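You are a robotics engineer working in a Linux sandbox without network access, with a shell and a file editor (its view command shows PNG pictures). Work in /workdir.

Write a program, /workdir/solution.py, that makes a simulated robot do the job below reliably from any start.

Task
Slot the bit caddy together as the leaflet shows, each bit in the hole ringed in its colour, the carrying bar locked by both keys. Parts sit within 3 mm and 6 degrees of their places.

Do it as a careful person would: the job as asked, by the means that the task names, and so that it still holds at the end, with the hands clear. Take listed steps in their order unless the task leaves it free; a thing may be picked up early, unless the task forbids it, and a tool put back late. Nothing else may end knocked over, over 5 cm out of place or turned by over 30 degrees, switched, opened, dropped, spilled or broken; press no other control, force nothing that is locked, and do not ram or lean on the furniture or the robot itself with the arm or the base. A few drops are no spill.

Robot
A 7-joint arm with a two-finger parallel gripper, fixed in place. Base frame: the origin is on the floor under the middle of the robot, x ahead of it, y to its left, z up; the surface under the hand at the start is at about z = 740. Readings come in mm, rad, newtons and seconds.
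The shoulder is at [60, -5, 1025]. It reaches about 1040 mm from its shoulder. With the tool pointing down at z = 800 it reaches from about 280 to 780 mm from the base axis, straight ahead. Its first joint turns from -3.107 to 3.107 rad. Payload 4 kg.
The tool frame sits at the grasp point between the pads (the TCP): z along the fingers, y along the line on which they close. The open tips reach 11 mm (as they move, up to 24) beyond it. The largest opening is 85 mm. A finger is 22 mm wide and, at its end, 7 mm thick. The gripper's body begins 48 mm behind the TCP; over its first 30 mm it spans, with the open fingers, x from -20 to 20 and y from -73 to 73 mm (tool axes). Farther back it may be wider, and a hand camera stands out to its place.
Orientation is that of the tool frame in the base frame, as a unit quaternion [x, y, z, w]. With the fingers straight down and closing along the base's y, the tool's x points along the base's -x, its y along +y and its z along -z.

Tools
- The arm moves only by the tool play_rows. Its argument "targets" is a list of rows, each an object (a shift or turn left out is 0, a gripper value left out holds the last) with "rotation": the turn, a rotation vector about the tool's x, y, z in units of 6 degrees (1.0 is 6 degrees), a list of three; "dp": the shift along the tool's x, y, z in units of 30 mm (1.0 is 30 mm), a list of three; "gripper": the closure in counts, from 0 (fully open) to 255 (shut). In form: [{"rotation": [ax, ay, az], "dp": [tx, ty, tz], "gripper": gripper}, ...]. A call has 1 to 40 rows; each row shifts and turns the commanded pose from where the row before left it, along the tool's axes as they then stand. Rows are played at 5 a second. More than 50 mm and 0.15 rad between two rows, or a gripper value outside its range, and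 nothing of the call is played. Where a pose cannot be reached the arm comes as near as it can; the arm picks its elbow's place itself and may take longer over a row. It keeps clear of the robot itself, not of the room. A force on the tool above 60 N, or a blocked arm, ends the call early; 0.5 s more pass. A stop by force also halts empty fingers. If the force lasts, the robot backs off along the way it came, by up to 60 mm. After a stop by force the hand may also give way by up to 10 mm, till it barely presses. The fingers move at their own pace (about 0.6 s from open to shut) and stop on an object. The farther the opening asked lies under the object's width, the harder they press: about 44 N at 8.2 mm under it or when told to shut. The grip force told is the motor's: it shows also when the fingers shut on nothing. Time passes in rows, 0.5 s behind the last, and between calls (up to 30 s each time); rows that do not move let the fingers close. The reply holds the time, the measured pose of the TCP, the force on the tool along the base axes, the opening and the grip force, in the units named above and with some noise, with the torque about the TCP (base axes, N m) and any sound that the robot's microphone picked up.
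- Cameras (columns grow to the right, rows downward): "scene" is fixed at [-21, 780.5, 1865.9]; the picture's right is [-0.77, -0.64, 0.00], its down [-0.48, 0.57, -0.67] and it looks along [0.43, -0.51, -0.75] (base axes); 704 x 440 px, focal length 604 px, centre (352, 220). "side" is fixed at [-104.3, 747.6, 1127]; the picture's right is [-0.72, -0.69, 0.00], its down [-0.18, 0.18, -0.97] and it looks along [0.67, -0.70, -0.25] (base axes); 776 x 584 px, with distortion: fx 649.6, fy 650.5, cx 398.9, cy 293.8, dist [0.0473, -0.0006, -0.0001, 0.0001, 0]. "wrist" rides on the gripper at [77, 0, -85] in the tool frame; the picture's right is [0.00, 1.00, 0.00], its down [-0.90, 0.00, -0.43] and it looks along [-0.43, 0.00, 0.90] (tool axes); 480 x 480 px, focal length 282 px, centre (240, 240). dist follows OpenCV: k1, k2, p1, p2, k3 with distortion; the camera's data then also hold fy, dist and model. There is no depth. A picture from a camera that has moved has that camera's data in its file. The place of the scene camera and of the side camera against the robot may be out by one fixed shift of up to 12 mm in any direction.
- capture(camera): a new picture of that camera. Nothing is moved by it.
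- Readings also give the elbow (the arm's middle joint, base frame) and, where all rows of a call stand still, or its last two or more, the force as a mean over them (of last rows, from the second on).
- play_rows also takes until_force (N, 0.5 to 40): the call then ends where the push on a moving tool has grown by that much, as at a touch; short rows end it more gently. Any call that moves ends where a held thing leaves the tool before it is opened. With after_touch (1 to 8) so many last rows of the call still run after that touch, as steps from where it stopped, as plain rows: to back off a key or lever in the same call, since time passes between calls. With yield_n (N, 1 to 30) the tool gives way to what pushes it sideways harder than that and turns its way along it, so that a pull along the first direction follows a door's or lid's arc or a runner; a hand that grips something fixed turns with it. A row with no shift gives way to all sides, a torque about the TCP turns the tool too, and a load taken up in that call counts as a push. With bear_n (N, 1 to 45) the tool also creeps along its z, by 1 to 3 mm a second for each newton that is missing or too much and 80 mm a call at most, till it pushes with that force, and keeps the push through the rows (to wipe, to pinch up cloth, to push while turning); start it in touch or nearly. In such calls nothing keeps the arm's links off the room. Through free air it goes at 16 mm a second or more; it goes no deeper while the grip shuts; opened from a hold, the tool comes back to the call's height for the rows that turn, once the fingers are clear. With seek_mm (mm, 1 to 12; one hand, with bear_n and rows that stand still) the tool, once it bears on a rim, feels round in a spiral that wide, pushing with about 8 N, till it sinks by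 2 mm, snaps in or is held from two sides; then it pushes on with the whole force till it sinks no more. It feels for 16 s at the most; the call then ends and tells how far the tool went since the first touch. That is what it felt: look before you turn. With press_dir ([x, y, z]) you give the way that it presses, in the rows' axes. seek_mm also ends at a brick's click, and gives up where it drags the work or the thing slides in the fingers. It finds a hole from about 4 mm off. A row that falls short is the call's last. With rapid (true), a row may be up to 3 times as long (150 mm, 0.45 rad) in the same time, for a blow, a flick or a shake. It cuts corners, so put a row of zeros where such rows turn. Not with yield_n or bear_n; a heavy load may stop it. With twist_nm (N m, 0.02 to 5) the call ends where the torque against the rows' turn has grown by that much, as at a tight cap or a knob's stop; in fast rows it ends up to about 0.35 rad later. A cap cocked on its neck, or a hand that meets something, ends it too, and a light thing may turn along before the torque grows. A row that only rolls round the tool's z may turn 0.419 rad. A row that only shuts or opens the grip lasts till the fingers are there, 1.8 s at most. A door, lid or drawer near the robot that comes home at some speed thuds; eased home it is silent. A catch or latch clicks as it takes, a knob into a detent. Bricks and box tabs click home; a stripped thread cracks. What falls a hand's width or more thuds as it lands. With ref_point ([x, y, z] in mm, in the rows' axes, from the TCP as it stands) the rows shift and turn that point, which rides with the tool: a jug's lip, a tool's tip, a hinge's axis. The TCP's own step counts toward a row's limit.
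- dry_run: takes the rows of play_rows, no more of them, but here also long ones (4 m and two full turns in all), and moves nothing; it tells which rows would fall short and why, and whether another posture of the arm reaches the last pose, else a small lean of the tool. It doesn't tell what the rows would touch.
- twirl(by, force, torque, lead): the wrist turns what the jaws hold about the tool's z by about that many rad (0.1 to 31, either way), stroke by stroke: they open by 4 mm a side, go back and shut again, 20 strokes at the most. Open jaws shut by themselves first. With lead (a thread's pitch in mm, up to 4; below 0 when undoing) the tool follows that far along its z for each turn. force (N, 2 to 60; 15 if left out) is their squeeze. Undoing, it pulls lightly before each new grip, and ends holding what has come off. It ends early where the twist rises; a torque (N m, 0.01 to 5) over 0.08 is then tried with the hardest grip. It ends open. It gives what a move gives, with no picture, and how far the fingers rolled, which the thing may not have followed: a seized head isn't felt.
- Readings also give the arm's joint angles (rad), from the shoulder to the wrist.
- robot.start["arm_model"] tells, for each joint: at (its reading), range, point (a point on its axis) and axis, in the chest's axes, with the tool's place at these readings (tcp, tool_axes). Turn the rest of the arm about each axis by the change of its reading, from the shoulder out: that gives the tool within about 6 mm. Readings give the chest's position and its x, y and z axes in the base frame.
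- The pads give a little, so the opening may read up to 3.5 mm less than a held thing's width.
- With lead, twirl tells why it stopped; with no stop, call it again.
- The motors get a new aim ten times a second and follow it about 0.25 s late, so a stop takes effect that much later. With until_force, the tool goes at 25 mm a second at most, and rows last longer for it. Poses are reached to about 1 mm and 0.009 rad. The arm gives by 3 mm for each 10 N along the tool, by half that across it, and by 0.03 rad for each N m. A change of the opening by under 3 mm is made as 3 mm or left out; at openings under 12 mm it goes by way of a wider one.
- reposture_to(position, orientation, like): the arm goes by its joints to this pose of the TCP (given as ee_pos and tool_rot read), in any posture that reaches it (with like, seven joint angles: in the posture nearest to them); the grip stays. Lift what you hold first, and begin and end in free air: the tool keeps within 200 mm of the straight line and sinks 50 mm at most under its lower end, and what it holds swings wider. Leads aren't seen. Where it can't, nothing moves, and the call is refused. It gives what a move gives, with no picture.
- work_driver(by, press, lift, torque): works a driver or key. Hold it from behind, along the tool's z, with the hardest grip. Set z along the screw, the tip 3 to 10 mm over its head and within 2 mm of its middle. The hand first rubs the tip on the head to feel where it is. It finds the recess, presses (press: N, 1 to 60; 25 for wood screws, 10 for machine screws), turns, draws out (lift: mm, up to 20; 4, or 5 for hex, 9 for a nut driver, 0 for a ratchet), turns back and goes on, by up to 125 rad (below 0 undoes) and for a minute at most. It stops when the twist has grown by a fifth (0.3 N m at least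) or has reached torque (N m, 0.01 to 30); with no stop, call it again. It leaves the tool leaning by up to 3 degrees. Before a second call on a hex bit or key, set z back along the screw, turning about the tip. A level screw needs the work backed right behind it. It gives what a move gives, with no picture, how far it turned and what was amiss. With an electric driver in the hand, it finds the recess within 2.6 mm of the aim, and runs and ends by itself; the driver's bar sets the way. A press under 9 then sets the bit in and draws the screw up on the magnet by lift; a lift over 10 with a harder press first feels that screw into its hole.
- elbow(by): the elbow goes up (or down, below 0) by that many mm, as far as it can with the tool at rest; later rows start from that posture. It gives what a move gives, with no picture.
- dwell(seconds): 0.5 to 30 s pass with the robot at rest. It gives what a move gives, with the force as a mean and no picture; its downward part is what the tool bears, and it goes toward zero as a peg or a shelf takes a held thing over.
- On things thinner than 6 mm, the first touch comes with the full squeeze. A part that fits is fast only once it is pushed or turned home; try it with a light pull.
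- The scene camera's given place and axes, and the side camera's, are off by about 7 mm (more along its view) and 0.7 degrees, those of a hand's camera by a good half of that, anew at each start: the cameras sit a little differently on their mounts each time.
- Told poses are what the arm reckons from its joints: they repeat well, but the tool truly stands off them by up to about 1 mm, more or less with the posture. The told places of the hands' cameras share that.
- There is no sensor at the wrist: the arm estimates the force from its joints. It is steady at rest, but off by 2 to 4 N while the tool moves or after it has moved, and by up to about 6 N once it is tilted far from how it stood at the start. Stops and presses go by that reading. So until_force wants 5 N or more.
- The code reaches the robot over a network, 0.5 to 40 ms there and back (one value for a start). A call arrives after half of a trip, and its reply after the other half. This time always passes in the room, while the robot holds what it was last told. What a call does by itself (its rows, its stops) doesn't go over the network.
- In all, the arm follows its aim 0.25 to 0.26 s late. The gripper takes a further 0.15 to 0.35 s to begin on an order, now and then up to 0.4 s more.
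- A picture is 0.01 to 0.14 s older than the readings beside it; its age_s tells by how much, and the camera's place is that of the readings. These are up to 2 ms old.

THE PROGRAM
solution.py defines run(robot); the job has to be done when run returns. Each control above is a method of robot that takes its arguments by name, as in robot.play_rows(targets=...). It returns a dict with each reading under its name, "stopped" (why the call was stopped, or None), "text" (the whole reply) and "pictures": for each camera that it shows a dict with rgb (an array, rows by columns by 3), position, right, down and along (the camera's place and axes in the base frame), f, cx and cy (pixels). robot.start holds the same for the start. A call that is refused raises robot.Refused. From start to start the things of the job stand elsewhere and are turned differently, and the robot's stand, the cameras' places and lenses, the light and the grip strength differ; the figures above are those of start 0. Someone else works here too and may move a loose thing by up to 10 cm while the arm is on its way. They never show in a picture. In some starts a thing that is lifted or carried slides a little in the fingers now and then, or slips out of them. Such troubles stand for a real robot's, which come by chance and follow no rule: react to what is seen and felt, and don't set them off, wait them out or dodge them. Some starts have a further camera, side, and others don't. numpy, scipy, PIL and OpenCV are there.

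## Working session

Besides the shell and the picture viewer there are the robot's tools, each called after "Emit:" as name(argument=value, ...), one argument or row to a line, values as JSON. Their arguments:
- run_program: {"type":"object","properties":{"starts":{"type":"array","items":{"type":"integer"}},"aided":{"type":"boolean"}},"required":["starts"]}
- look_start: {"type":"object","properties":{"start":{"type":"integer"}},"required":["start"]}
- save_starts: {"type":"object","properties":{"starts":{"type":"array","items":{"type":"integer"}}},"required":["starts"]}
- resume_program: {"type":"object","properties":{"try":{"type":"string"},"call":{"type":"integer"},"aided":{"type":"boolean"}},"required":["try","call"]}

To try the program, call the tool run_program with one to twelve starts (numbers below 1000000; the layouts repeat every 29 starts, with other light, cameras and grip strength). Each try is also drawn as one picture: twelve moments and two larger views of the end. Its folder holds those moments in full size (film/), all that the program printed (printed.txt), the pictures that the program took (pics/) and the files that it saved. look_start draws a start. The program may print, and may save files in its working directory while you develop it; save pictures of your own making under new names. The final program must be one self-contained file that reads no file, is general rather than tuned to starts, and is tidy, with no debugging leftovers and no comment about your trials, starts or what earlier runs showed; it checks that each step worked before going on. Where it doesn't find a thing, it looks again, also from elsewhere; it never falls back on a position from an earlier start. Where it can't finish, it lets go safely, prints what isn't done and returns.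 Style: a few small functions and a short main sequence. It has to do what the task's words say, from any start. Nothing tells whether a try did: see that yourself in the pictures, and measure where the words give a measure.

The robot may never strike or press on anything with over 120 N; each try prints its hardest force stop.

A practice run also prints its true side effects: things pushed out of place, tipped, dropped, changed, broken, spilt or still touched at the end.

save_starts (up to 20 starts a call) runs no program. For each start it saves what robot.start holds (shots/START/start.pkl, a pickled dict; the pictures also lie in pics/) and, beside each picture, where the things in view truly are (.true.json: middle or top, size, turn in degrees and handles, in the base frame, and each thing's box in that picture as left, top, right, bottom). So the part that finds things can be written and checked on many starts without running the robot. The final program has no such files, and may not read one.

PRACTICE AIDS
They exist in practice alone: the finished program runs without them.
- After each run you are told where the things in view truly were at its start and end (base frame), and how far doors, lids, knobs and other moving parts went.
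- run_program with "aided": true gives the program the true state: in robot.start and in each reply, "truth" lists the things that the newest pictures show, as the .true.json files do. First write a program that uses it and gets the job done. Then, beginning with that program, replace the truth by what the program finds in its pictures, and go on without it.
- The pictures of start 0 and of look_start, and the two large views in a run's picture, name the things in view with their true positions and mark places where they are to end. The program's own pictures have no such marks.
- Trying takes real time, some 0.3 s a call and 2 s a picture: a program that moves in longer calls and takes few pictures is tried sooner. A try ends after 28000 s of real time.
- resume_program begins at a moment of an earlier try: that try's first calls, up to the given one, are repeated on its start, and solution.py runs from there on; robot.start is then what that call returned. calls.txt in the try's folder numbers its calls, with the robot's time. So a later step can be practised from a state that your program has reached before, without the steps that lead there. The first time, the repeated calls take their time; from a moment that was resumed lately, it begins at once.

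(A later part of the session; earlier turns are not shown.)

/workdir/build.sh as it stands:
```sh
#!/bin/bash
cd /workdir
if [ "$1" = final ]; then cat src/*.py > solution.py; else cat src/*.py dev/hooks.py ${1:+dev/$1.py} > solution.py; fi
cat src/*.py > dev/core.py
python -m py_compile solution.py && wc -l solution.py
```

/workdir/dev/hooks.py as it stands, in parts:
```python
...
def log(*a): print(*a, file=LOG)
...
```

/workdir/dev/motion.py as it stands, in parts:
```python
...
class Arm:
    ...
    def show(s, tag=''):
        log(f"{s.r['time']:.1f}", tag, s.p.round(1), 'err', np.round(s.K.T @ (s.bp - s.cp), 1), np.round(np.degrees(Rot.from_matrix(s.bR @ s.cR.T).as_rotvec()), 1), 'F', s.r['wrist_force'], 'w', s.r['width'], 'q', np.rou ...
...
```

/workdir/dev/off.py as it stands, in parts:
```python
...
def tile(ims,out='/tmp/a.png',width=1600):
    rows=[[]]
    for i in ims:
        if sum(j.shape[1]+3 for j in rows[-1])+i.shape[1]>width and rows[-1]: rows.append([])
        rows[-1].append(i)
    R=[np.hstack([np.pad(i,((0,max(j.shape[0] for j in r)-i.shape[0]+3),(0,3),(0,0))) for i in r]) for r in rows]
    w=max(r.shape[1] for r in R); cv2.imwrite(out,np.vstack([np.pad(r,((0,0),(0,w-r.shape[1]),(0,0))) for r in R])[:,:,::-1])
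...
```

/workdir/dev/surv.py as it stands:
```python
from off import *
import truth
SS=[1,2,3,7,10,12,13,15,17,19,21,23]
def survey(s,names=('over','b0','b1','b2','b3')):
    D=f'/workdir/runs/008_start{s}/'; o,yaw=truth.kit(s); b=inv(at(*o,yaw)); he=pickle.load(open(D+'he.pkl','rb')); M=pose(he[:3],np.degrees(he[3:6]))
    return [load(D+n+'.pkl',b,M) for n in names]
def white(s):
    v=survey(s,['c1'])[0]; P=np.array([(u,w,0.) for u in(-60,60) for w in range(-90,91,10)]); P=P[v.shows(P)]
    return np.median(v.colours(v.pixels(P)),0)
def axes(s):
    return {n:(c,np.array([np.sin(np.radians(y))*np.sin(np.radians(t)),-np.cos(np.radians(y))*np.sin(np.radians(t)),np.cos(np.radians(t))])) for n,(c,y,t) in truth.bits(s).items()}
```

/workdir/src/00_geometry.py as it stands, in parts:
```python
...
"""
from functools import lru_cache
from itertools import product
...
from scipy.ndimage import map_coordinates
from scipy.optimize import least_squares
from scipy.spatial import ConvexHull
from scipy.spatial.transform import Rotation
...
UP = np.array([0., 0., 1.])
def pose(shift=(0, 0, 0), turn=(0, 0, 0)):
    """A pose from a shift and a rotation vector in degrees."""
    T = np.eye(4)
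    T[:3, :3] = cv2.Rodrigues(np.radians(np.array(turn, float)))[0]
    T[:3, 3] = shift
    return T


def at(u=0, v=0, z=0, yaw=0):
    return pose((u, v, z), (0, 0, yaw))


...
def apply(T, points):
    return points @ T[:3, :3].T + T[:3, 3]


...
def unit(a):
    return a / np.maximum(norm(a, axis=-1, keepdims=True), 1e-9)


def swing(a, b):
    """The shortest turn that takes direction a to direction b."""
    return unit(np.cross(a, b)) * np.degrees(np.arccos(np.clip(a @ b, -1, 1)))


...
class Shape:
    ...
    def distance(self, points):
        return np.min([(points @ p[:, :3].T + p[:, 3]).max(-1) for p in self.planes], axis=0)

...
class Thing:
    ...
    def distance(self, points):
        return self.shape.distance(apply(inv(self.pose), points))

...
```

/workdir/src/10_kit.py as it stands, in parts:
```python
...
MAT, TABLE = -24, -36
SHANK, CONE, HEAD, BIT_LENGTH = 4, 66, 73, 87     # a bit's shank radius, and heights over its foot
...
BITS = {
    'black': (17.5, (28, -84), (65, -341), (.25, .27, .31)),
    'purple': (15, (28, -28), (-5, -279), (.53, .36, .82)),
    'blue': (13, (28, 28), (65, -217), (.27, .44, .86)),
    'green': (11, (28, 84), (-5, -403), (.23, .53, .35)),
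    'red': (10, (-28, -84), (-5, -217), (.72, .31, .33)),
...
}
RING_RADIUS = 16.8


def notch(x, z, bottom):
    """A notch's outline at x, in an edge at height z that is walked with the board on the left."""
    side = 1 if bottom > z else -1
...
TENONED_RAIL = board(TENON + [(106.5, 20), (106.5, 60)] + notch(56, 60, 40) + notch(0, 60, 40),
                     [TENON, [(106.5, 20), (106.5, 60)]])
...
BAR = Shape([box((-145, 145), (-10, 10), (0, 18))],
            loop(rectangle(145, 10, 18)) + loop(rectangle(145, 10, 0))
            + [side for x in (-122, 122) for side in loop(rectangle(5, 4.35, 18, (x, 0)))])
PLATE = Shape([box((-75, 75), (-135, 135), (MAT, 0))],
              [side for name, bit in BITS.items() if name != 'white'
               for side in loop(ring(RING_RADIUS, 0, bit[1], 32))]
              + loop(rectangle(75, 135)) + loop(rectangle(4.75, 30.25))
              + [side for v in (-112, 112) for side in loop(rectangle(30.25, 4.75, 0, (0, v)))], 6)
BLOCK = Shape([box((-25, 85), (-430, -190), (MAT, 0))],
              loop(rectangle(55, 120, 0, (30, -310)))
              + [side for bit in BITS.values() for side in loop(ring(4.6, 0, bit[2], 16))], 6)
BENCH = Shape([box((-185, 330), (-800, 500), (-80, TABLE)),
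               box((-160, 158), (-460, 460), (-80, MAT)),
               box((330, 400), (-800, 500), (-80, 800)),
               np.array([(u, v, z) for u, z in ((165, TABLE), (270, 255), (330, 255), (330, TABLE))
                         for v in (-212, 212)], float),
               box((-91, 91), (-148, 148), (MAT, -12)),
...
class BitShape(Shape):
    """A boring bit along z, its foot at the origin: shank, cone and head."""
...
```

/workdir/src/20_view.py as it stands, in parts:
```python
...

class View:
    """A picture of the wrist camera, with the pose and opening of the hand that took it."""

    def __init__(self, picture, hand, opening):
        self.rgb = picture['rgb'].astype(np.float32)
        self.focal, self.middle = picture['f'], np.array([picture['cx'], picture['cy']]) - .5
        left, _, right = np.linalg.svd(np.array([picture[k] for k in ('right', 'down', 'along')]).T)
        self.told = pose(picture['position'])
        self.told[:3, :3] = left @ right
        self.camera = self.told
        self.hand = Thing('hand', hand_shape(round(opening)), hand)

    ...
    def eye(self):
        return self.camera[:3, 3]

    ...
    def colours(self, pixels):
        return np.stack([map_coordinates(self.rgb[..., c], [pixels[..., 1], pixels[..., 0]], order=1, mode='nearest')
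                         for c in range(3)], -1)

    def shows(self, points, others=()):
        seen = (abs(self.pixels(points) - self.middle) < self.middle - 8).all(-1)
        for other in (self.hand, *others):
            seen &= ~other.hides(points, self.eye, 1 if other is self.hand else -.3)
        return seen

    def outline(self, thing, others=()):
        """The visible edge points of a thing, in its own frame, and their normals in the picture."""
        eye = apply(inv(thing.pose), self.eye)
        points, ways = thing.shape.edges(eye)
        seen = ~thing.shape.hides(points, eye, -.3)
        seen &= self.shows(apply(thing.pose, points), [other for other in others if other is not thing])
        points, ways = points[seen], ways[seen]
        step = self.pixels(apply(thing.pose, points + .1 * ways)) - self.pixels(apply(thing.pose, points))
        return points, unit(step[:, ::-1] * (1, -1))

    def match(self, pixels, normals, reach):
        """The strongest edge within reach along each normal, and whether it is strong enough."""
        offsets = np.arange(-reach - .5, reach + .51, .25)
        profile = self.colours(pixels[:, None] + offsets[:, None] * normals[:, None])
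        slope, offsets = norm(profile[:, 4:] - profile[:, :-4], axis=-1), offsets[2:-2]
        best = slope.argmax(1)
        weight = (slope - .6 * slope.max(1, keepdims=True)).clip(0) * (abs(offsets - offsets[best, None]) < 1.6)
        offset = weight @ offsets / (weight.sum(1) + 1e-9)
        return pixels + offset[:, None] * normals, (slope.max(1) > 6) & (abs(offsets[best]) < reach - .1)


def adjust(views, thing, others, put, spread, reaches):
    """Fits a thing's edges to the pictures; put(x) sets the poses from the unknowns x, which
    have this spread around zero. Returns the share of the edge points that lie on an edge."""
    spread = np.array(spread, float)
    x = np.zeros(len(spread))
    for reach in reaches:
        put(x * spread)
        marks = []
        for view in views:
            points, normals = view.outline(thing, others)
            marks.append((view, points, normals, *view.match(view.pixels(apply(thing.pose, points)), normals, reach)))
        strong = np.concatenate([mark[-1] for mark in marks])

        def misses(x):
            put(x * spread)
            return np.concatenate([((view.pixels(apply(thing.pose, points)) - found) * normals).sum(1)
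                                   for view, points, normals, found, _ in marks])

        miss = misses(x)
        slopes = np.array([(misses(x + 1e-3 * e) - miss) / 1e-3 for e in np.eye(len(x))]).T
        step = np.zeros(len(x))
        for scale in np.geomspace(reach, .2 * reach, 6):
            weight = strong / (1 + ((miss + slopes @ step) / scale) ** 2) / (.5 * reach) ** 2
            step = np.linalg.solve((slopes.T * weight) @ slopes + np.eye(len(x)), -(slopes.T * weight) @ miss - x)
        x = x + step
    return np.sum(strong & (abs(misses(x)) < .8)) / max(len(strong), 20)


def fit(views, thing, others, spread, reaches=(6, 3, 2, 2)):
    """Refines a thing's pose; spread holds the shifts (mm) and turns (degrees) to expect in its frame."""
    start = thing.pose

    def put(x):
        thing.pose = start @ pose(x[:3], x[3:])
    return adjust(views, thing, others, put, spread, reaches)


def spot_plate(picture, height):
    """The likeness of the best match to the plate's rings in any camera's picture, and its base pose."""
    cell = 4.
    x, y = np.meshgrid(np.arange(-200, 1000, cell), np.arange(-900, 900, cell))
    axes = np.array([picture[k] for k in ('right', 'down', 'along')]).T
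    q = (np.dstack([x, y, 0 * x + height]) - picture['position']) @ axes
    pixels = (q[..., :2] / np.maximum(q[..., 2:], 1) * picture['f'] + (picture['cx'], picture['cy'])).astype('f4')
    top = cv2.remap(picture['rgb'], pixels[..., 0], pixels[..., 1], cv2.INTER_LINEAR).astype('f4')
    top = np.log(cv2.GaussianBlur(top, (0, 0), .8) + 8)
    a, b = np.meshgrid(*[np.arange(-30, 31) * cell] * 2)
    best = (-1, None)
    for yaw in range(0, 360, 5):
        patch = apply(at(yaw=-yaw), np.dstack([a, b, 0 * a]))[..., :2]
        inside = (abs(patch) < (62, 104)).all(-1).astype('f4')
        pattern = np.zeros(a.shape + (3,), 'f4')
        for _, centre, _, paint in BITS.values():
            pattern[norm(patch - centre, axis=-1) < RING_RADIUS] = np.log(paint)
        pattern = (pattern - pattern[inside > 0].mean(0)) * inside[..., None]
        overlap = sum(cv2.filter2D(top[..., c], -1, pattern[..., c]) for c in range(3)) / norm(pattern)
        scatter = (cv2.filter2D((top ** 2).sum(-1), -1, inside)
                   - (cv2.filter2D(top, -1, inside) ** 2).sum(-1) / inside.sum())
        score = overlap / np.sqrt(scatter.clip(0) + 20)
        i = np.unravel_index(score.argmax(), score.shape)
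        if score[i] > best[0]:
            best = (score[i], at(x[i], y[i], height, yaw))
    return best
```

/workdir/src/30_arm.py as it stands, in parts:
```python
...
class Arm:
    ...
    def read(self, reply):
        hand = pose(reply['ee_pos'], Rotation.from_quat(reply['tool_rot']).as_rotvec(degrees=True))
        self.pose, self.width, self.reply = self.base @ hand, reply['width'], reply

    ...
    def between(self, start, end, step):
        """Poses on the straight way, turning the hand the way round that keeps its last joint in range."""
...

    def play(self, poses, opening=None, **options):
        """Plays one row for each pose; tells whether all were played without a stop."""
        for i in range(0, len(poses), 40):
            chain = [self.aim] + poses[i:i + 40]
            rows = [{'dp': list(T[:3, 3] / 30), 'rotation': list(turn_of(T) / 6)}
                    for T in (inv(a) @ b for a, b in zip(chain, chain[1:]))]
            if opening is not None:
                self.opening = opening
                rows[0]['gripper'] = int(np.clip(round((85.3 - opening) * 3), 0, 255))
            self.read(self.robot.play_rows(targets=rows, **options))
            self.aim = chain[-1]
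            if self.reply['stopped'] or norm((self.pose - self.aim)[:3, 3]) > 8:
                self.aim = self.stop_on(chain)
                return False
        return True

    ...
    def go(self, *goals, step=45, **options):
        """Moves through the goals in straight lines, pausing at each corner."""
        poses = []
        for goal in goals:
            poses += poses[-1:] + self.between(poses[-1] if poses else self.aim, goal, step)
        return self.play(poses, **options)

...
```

View /tmp/a.png

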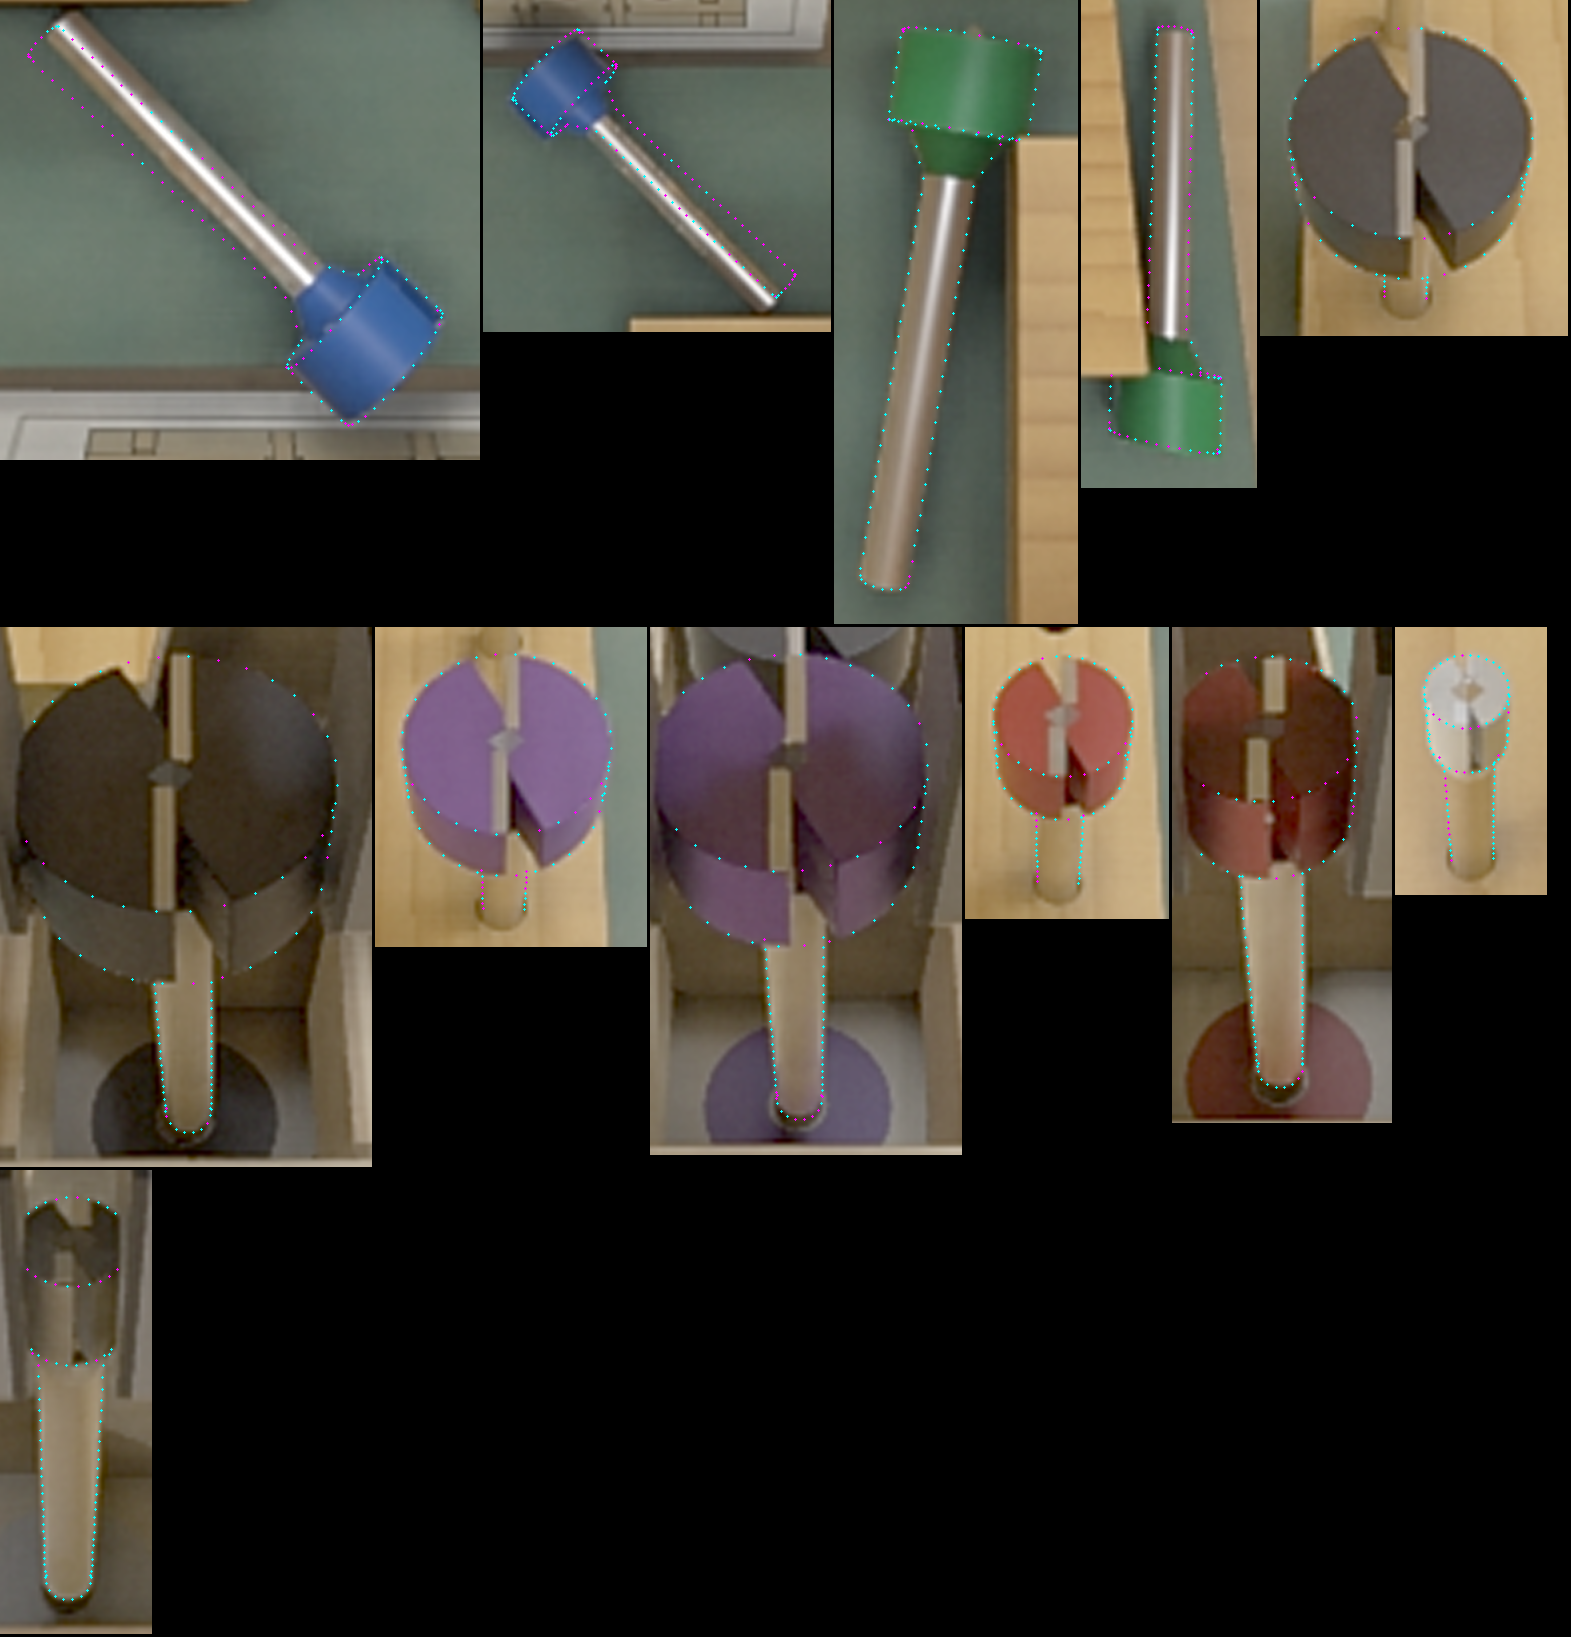

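```bash
cd /workdir; python - <<'E'
s=open('src/00_geometry.py').read()
s=s.replace("from functools import lru_cache","from functools import cached_property, lru_cache").replace("from scipy.optimize import least_squares\n","")
s=s.replace('''def at(u=0''','''def poses(shifts, turns):
    T = np.tile(np.eye(4), (len(turns), 1, 1))
    T[:, :3, :3], T[:, :3, 3] = Rotation.from_rotvec(turns, degrees=True).as_matrix(), shifts
    return T


def at(u=0''')
s=s.replace('''    return points @ T[:3, :3].T + T[:3, 3]''','''    """Points carried by a pose, or by each of a stack of poses."""
    return points @ np.swapaxes(T[..., :3, :3], -1, -2) + (T[:3, 3] if T.ndim == 2 else T[:, None, :3, 3])''')
s=s.replace("np.degrees(np.arccos(np.clip(a @ b, -1, 1)))","np.degrees(np.arccos(np.clip(b @ a, -1, 1)))[..., None]")
open('src/00_geometry.py','w').write(s)
s=open('src/30_arm.py').read()
s=s.replace("def play(self, poses,","def play(self, way,").replace("range(0, len(poses), 40)","range(0, len(way), 40)").replace("[self.aim] + poses[i:i + 40]","[self.aim] + way[i:i + 40]")
s=s.replace("""        poses = []
        for goal in goals:
            poses += poses[-1:] + self.between(poses[-1] if poses else self.aim, goal, step)
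        return self.play(poses, **options)""","""        way = []
        for goal in goals:
            way += way[-1:] + self.between(way[-1] if way else self.aim, goal, step)
        return self.play(way, **options)""")
open('src/30_arm.py','w').write(s)
s=open('src/20_view.py').read()
a=s.index("    def match("); b=s.index("def adjust(")
s=s[:a]+'''    @cached_property
    def clear(self):
        """Where the hand is not in the picture."""
        cells = np.moveaxis(np.mgrid[2:480:4, 2:480:4][::-1], 0, -1).reshape(-1, 2)
        far = apply(self.camera, 300 * np.c_[(cells - self.middle) / self.focal, np.ones(len(cells))])
        return np.kron(self.shows(far).reshape(120, 120), np.ones((4, 4), 'f4'))

    def sample(self, image, pixels, *layer):
        x, y = np.moveaxis(pixels.round().astype(int).clip(0, 479), -1, 0)
        return image[(*layer, y, x)]

    @cached_property
    def ridges(self):
        """For eight directions, thin lines from 0 to 1 where the colour changes that way."""
        tones = cv2.GaussianBlur(self.tones, (0, 0), .8)
        dx, dy = (cv2.Sobel(tones, -1, *d, scale=1 / 8) for d in ((1, 0), (0, 1)))
        layers = []
        for a in np.arange(8) * np.pi / 8:
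            across = norm(dx * np.cos(a) + dy * np.sin(a), axis=-1)
            strength = (across - 1.2 * norm(dy * np.cos(a) - dx * np.sin(a), axis=-1)).clip(0)
            step = np.rint([np.sin(a), np.cos(a)]).astype(int)
            peak = (across >= np.roll(across, step, (0, 1))) & (across >= np.roll(across, -step, (0, 1)))
            layers.append((peak * strength ** 2 / (strength ** 2 + EDGE ** 2)).astype('f4'))
        return layers

    def edginess(self, points, ways, blur):
        """How much edge the picture has, within blur pixels, at these points and in these directions."""
        if blur not in self.maps:
            self.maps[blur] = np.array([cv2.GaussianBlur(cv2.dilate(layer, np.ones((int(2 * blur) | 1,) * 2)),
                                                         (0, 0), .7 * blur) for layer in self.ridges]) * self.clear
        pixels = self.pixels(points)
        step = self.pixels(points + ways) - pixels
        return self.sample(self.maps[blur], pixels, np.rint(np.arctan2(-step[..., 0], step[..., 1]) * 8 / np.pi)
                           .astype(int) % 8)

    def match(self, pixels, normals, reach):
        """The best edge within reach along each normal, and whether there is one."""
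        offsets = np.arange(-reach - .75, reach + .76, .25)
        profile = self.colours(pixels[:, None] + offsets[:, None] * normals[:, None])
        slope, offsets = norm(profile[:, 4:] - profile[:, :-4], axis=-1), offsets[2:-2]
        peak = np.pad((slope[:, 1:-1] >= slope[:, 2:]) & (slope[:, 1:-1] >= slope[:, :-2]), ((0, 0), (1, 1)))
        merit = peak * slope ** 2 / (slope ** 2 + 4 * EDGE ** 2) * np.exp(-.5 * (offsets / reach) ** 2)
        best = merit.argmax(1)
        top = slope[np.arange(len(best)), best]
        weight = (slope - .7 * top[:, None]).clip(0, .3 * top[:, None]) * (abs(offsets - offsets[best, None]) < 1.1)
        offset = weight @ offsets / (weight.sum(1) + 1e-9)
        return pixels + offset[:, None] * normals, (merit.max(1, initial=0) > 0) & (top > .8 * EDGE)


'''+s[b:]
s=s.replace("""        self.rgb = picture['rgb'].astype(np.float32)
""","""        self.rgb = picture['rgb'].astype('f4')
        self.tones, self.maps = tones_of(self.rgb + 10).astype('f4'), {}
""").replace("map_coordinates(self.rgb[..., c]","map_coordinates(self.tones[..., c]")
s=s.replace("class View:",'''EDGE = .03      # the change of tone in one pixel that makes half an edge
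MIX = np.array([[1.5, 0, .3], [-1.5, -1, .3], [0, 1, .3]])


def tones_of(rgb):
    """Red against green, blue against green, and brightness, as logarithms."""
    return np.log(rgb) @ MIX


class View:''')
s=s.replace('''    def outline(self, thing, others=()):
        """The visible edge points of a thing, in its own frame, and their normals in the picture."""''','''    def visible(self, thing, others=()):
        """The visible edge points of a thing and the edges' directions, in its own frame."""''')
s=s.replace('''        points, ways = points[seen], ways[seen]
''','''        return points[seen], ways[seen]

    def outline(self, thing, others=()):
        """The visible edge points of a thing, in its own frame, and their normals in the picture."""
        points, ways = self.visible(thing, others)
''')
a=s.index("def fit("); b=s.index("def spot_plate")
s=s[:a]+'''def likeness(views, thing, others, places, blur):
    """For each of some poses near a thing's own, the share of its edges that the pictures show."""
    total, count = np.zeros(len(places)), 0
    for view in views:
        points, ways = view.visible(thing, others)
        thin = slice(None, None, 1 + len(points) // 150)
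        a, b = apply(places, points[thin]), apply(places, (points + ways)[thin])
        total += view.edginess(a, b - a, blur).sum(1)
        count += a.shape[1]
    return total / max(count, 20)


def fit(views, thing, others, spread, pivot=(0, 0, 0)):
    """Refines a thing's pose; spread holds the shifts (mm) and turns (degrees, about the pivot) to
    expect in its frame. Returns the share of its edges that the pictures show."""
    start, spread = thing.pose @ pose(pivot), np.array(spread, float)
    back, random = pose(-np.array(pivot)), np.random.default_rng(0)
    crowd = random.normal(size=(500, 6))
    for blur in (2.5, 2.5, 1.2, 1.2, 1.2):
        places = start @ poses(*np.hsplit(crowd * spread, 2)) @ back
        merit = likeness(views, thing, others, places, blur) - .003 * (crowd ** 2 @ (spread > 0))
        elite = crowd[np.argsort(-merit)[:15]]
        crowd = np.vstack([elite, elite[random.integers(15, size=400)]
                           + .6 * (elite.std(0) + .03) * random.normal(size=(400, 6))])

    def put(x):
        thing.pose = start @ pose(x[:3], x[3:]) @ back
    return adjust(views, thing, others, put, spread, (2, 1.5, 1.5), elite[0])


def paint_share(view, white, name):
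    """For each pixel, how surely it shows the paint of this bit."""
    tones = cv2.GaussianBlur(view.tones, (0, 0), .8) - white
    paints = {key: bit[3] for key, bit in BITS.items()} | BACKDROPS
    odds = {}
    for key, paint in paints.items():
        tone = tones_of(np.array(paint))
        width = np.r_[[.1 + .22 * norm(tone[:2])] * 2, .4]
        odds[key] = np.exp(-.5 * (((tones - tone) / width) ** 2).sum(-1))
    return (odds[name] / (sum(odds.values()) + .02) * view.clear).astype('f4')


def spot_heads(views, white, bit, others, points):
    """The likeliest of some points for a bit's head, by its paint, best first."""
    total, count = np.zeros(len(points)), np.zeros(len(points))
    for view in views:
        size = bit.shape.radius * view.focal / (view.eye[2] - 10)
        share = paint_share(view, white, bit.name)
        blob = cv2.GaussianBlur(share, (0, 0), .5 * size) - cv2.GaussianBlur(share, (0, 0), 2 * size)
        pixels = view.pixels(points)
        total += view.sample(blob * view.clear, pixels)
        count += view.sample(view.clear, pixels)
    score = total / (count + 1.5)
    points, score = points[score > .04], score[score > .04]
    free = np.min([other.distance(points) for other in others], axis=0) > 4
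    points, score, heads = points[free], score[free], []
    while len(points) and len(heads) < 3:
        heads.append((points[score.argmax()], score.max()))
        far = norm(points - heads[-1][0], axis=1) > 40
        points, score = points[far], score[far]
    return heads


def shank_ways(views, head, others):
    """Directions from a bit's foot to its head that show a shank and rest it on something, best first."""
    n = np.arange(6000) + .5
    up, round_ = 1 - 1.5 * n / len(n), n * np.pi * (3 - 5 ** .5)
    ways = np.c_[np.sqrt(1 - up ** 2) * np.cos(round_), np.sqrt(1 - up ** 2) * np.sin(round_), up]
    spine = head - np.arange(16, 77, 4)[:, None] * ways[:, None]
    gap = np.min([other.distance(spine) for other in others], axis=0).min(1) - SHANK
    ways, spine = ways[abs(gap) < 5], spine[abs(gap) < 5]
    total = np.zeros(len(ways))
    for view in views:
        side = SHANK * unit(np.cross(ways[:, None], view.eye - spine))
        total += np.sqrt(np.prod([view.edginess(spine + s, ways[:, None], 2.5) for s in (side, -side)], 0)).mean(1)
    best = []
    for way in ways[np.argsort(-total)]:
        if len(best) < 3 and all(way @ other < .97 for other in best):
            best.append(way)
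    return best


def spot_bit(views, white, bit, others, points):
    """Looks for a bit with its head at one of the points; sets its pose and returns how well it fits."""
    others = [other for other in others if other is not bit]
    middle, found = (HEAD + BIT_LENGTH) / 2 * UP, [(0, bit.pose)]
    for head, paint in spot_heads(views, white, bit, others, points):
        for way in [UP] * bool(head[2] > 30) + shank_ways(views, head, others):
            bit.pose = pose(head, swing(UP, way)) @ pose(-middle)
            support = fit(views, bit, others, (2, 2, 2, 2.5, 2.5, 0), middle)
            found.append((support * min(1, 4 * paint), bit.pose))
    support, bit.pose = max(found, key=lambda f: f[0])
    return support


'''+s[b:]
s=s.replace("def adjust(views, thing, others, put, spread, reaches):","def adjust(views, thing, others, put, spread, reaches, guess=0):").replace("    x = np.zeros(len(spread))\n","    x = np.zeros(len(spread)) + guess\n")
open('src/20_view.py','w').write(s)
s=open('src/10_kit.py').read()
s=s.replace("RING_RADIUS = 16.8\n","""RING_RADIUS = 16.8
# Like the paints, against the colour of the plate.
BACKDROPS = {'mat': (.41, .51, .49), 'shaded mat': (.22, .27, .26), 'bench': (.79, .68, .54),
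             'block': (.88, .72, .48), 'key': (.62, .46, .39), 'plate': (1, 1, 1)}
""")
open('src/10_kit.py','w').write(s)
E
./build.sh t1; cd dev; sed -i "s/return np.median(v.colours(v.pixels(P)),0)/return np.median(v.colours(v.pixels(P)),0)/" surv.py; cat > test_bits.py <<'E'
from surv import *
import sys
fix=[Thing('bench',BENCH),Thing('plate',PLATE),Thing('block',BLOCK),Thing('t',TENONED_RAIL,at(133,0,MAT,90)),Thing('bar',BAR,at(-133,0,-14,90))]
pts=np.mgrid[-180:280:4,-620:-40:4,-28:62:4].reshape(3,-1).T.astype(float)
out={}
for s in map(int,sys.argv[1:]):
    V=survey(s); w=white(s); A=axes(s); t0=time.time(); line=f'{s}:'
    for n in BITS:
        b=Thing(n,BitShape(BITS[n][0])); sup=spot_bit(V,w,b,fix,pts); c,a=A[n]; z=b.pose[:3,2]
        ang=min(np.degrees(np.arccos(np.clip(z@(a*(g,g,1)),-1,1))) for g in(1,-1))
        e=norm(apply(b.pose,43.5*UP)-c); out[s,n]=b.pose
        line+=f" {n[:3]}{'*' if a[2]<.99 else ''} {sup:.2f}/{e:.1f}/{ang:.0f}"
    print(line,f'{time.time()-t0:.0f}s',flush=True)
pickle.dump(out,open(f'/tmp/bits{sys.argv[1]}.pk','wb'))
E
export OMP_NUM_THREADS=1 OPENBLAS_NUM_THREADS=1; (python test_bits.py 1 2 3 7 10 12 > /tmp/o1 2>&1 &  python test_bits.py 13 15 17 19 21 23 > /tmp/o2 2>&1; wait); cat /tmp/o1 /tmp/o2
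```

```text
801 solution.py
1: bla* 0.57/3.8/5 pur* 0.61/2.0/2 blu* 0.55/2.4/4 gre* 0.67/2.8/2 red 0.66/3.1/3 ora 0.63/5.1/1 yel 0.58/240.5/80 whi 0.53/2.3/2 25s
2: bla 0.91/1.2/0 pur* 0.80/1.3/3 blu 0.89/0.8/1 gre* 0.88/1.2/2 red 0.98/0.8/0 ora 0.91/1.1/0 yel 0.73/232.5/85 whi 0.90/0.9/0 24s
3: bla* 0.59/4.8/7 pur* 0.72/1.3/2 blu* 0.67/1.4/4 gre* 0.83/1.2/2 red 0.60/1.0/1 ora 0.63/13.3/1 yel 0.65/226.7/38 whi 0.80/0.7/1 24s
7: bla* 0.72/3.4/5 pur* 0.77/0.9/2 blu 0.79/1.0/1 gre* 0.84/2.0/2 red 0.82/1.7/1 ora 0.69/13.0/1 yel 0.72/254.2/83 whi 0.78/1.8/0 25s
10: bla 0.61/2.0/0 pur 0.65/2.6/2 blu 0.72/2.9/1 gre* 0.64/2.7/3 red 0.80/1.6/0 ora 0.51/12.7/1 yel 0.68/222.1/41 whi 0.67/2.5/2 26s
12: bla* 0.54/73.1/16 pur 0.69/1.6/2 blu* 0.68/0.7/3 gre* 0.62/0.9/0 red 0.76/1.5/0 ora 0.58/1.8/2 yel 0.65/232.6/79 whi 0.53/10.6/14 24s
13: bla* 0.53/1.9/2 pur 0.83/0.3/1 blu* 0.80/1.5/10 gre* 0.67/1.2/58 red 0.88/1.1/1 ora 0.76/1.9/0 yel 0.80/1.7/1 whi 0.72/1.5/0 25s
15: bla 0.79/0.6/0 pur* 0.84/0.6/56 blu* 0.75/5.9/9 gre* 0.84/1.6/2 red 0.94/0.7/0 ora 0.78/0.6/1 yel 0.72/233.1/83 whi 0.62/0.8/1 24s
17: bla* 0.45/2.4/79 pur* 0.72/2.0/3 blu* 0.74/2.1/1 gre* 0.81/2.2/1 red 0.86/1.5/0 ora 0.82/1.8/1 yel 0.64/236.7/83 whi 0.75/2.4/0 25s
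19: bla* 0.63/2.2/2 pur* 0.65/0.6/1 blu* 0.62/2.9/2 gre* 0.64/1.1/58 red 0.61/1.1/1 ora 0.52/1.2/3 yel 0.59/250.4/80 whi 0.70/1.1/0 25s
21: bla 0.74/1.3/0 pur* 0.64/2.4/28 blu* 0.72/2.2/51 gre* 0.76/1.5/2 red 0.76/1.6/0 ora 0.72/2.0/0 yel 0.62/253.4/86 whi 0.75/1.4/0 25s
23: bla 0.60/2.6/0 pur* 0.82/2.5/5 blu* 0.80/2.4/1 gre* 0.81/2.3/1 red 0.86/3.1/1 ora 0.81/2.8/0 yel 0.72/231.8/74 whi 0.64/2.8/0 24s
```

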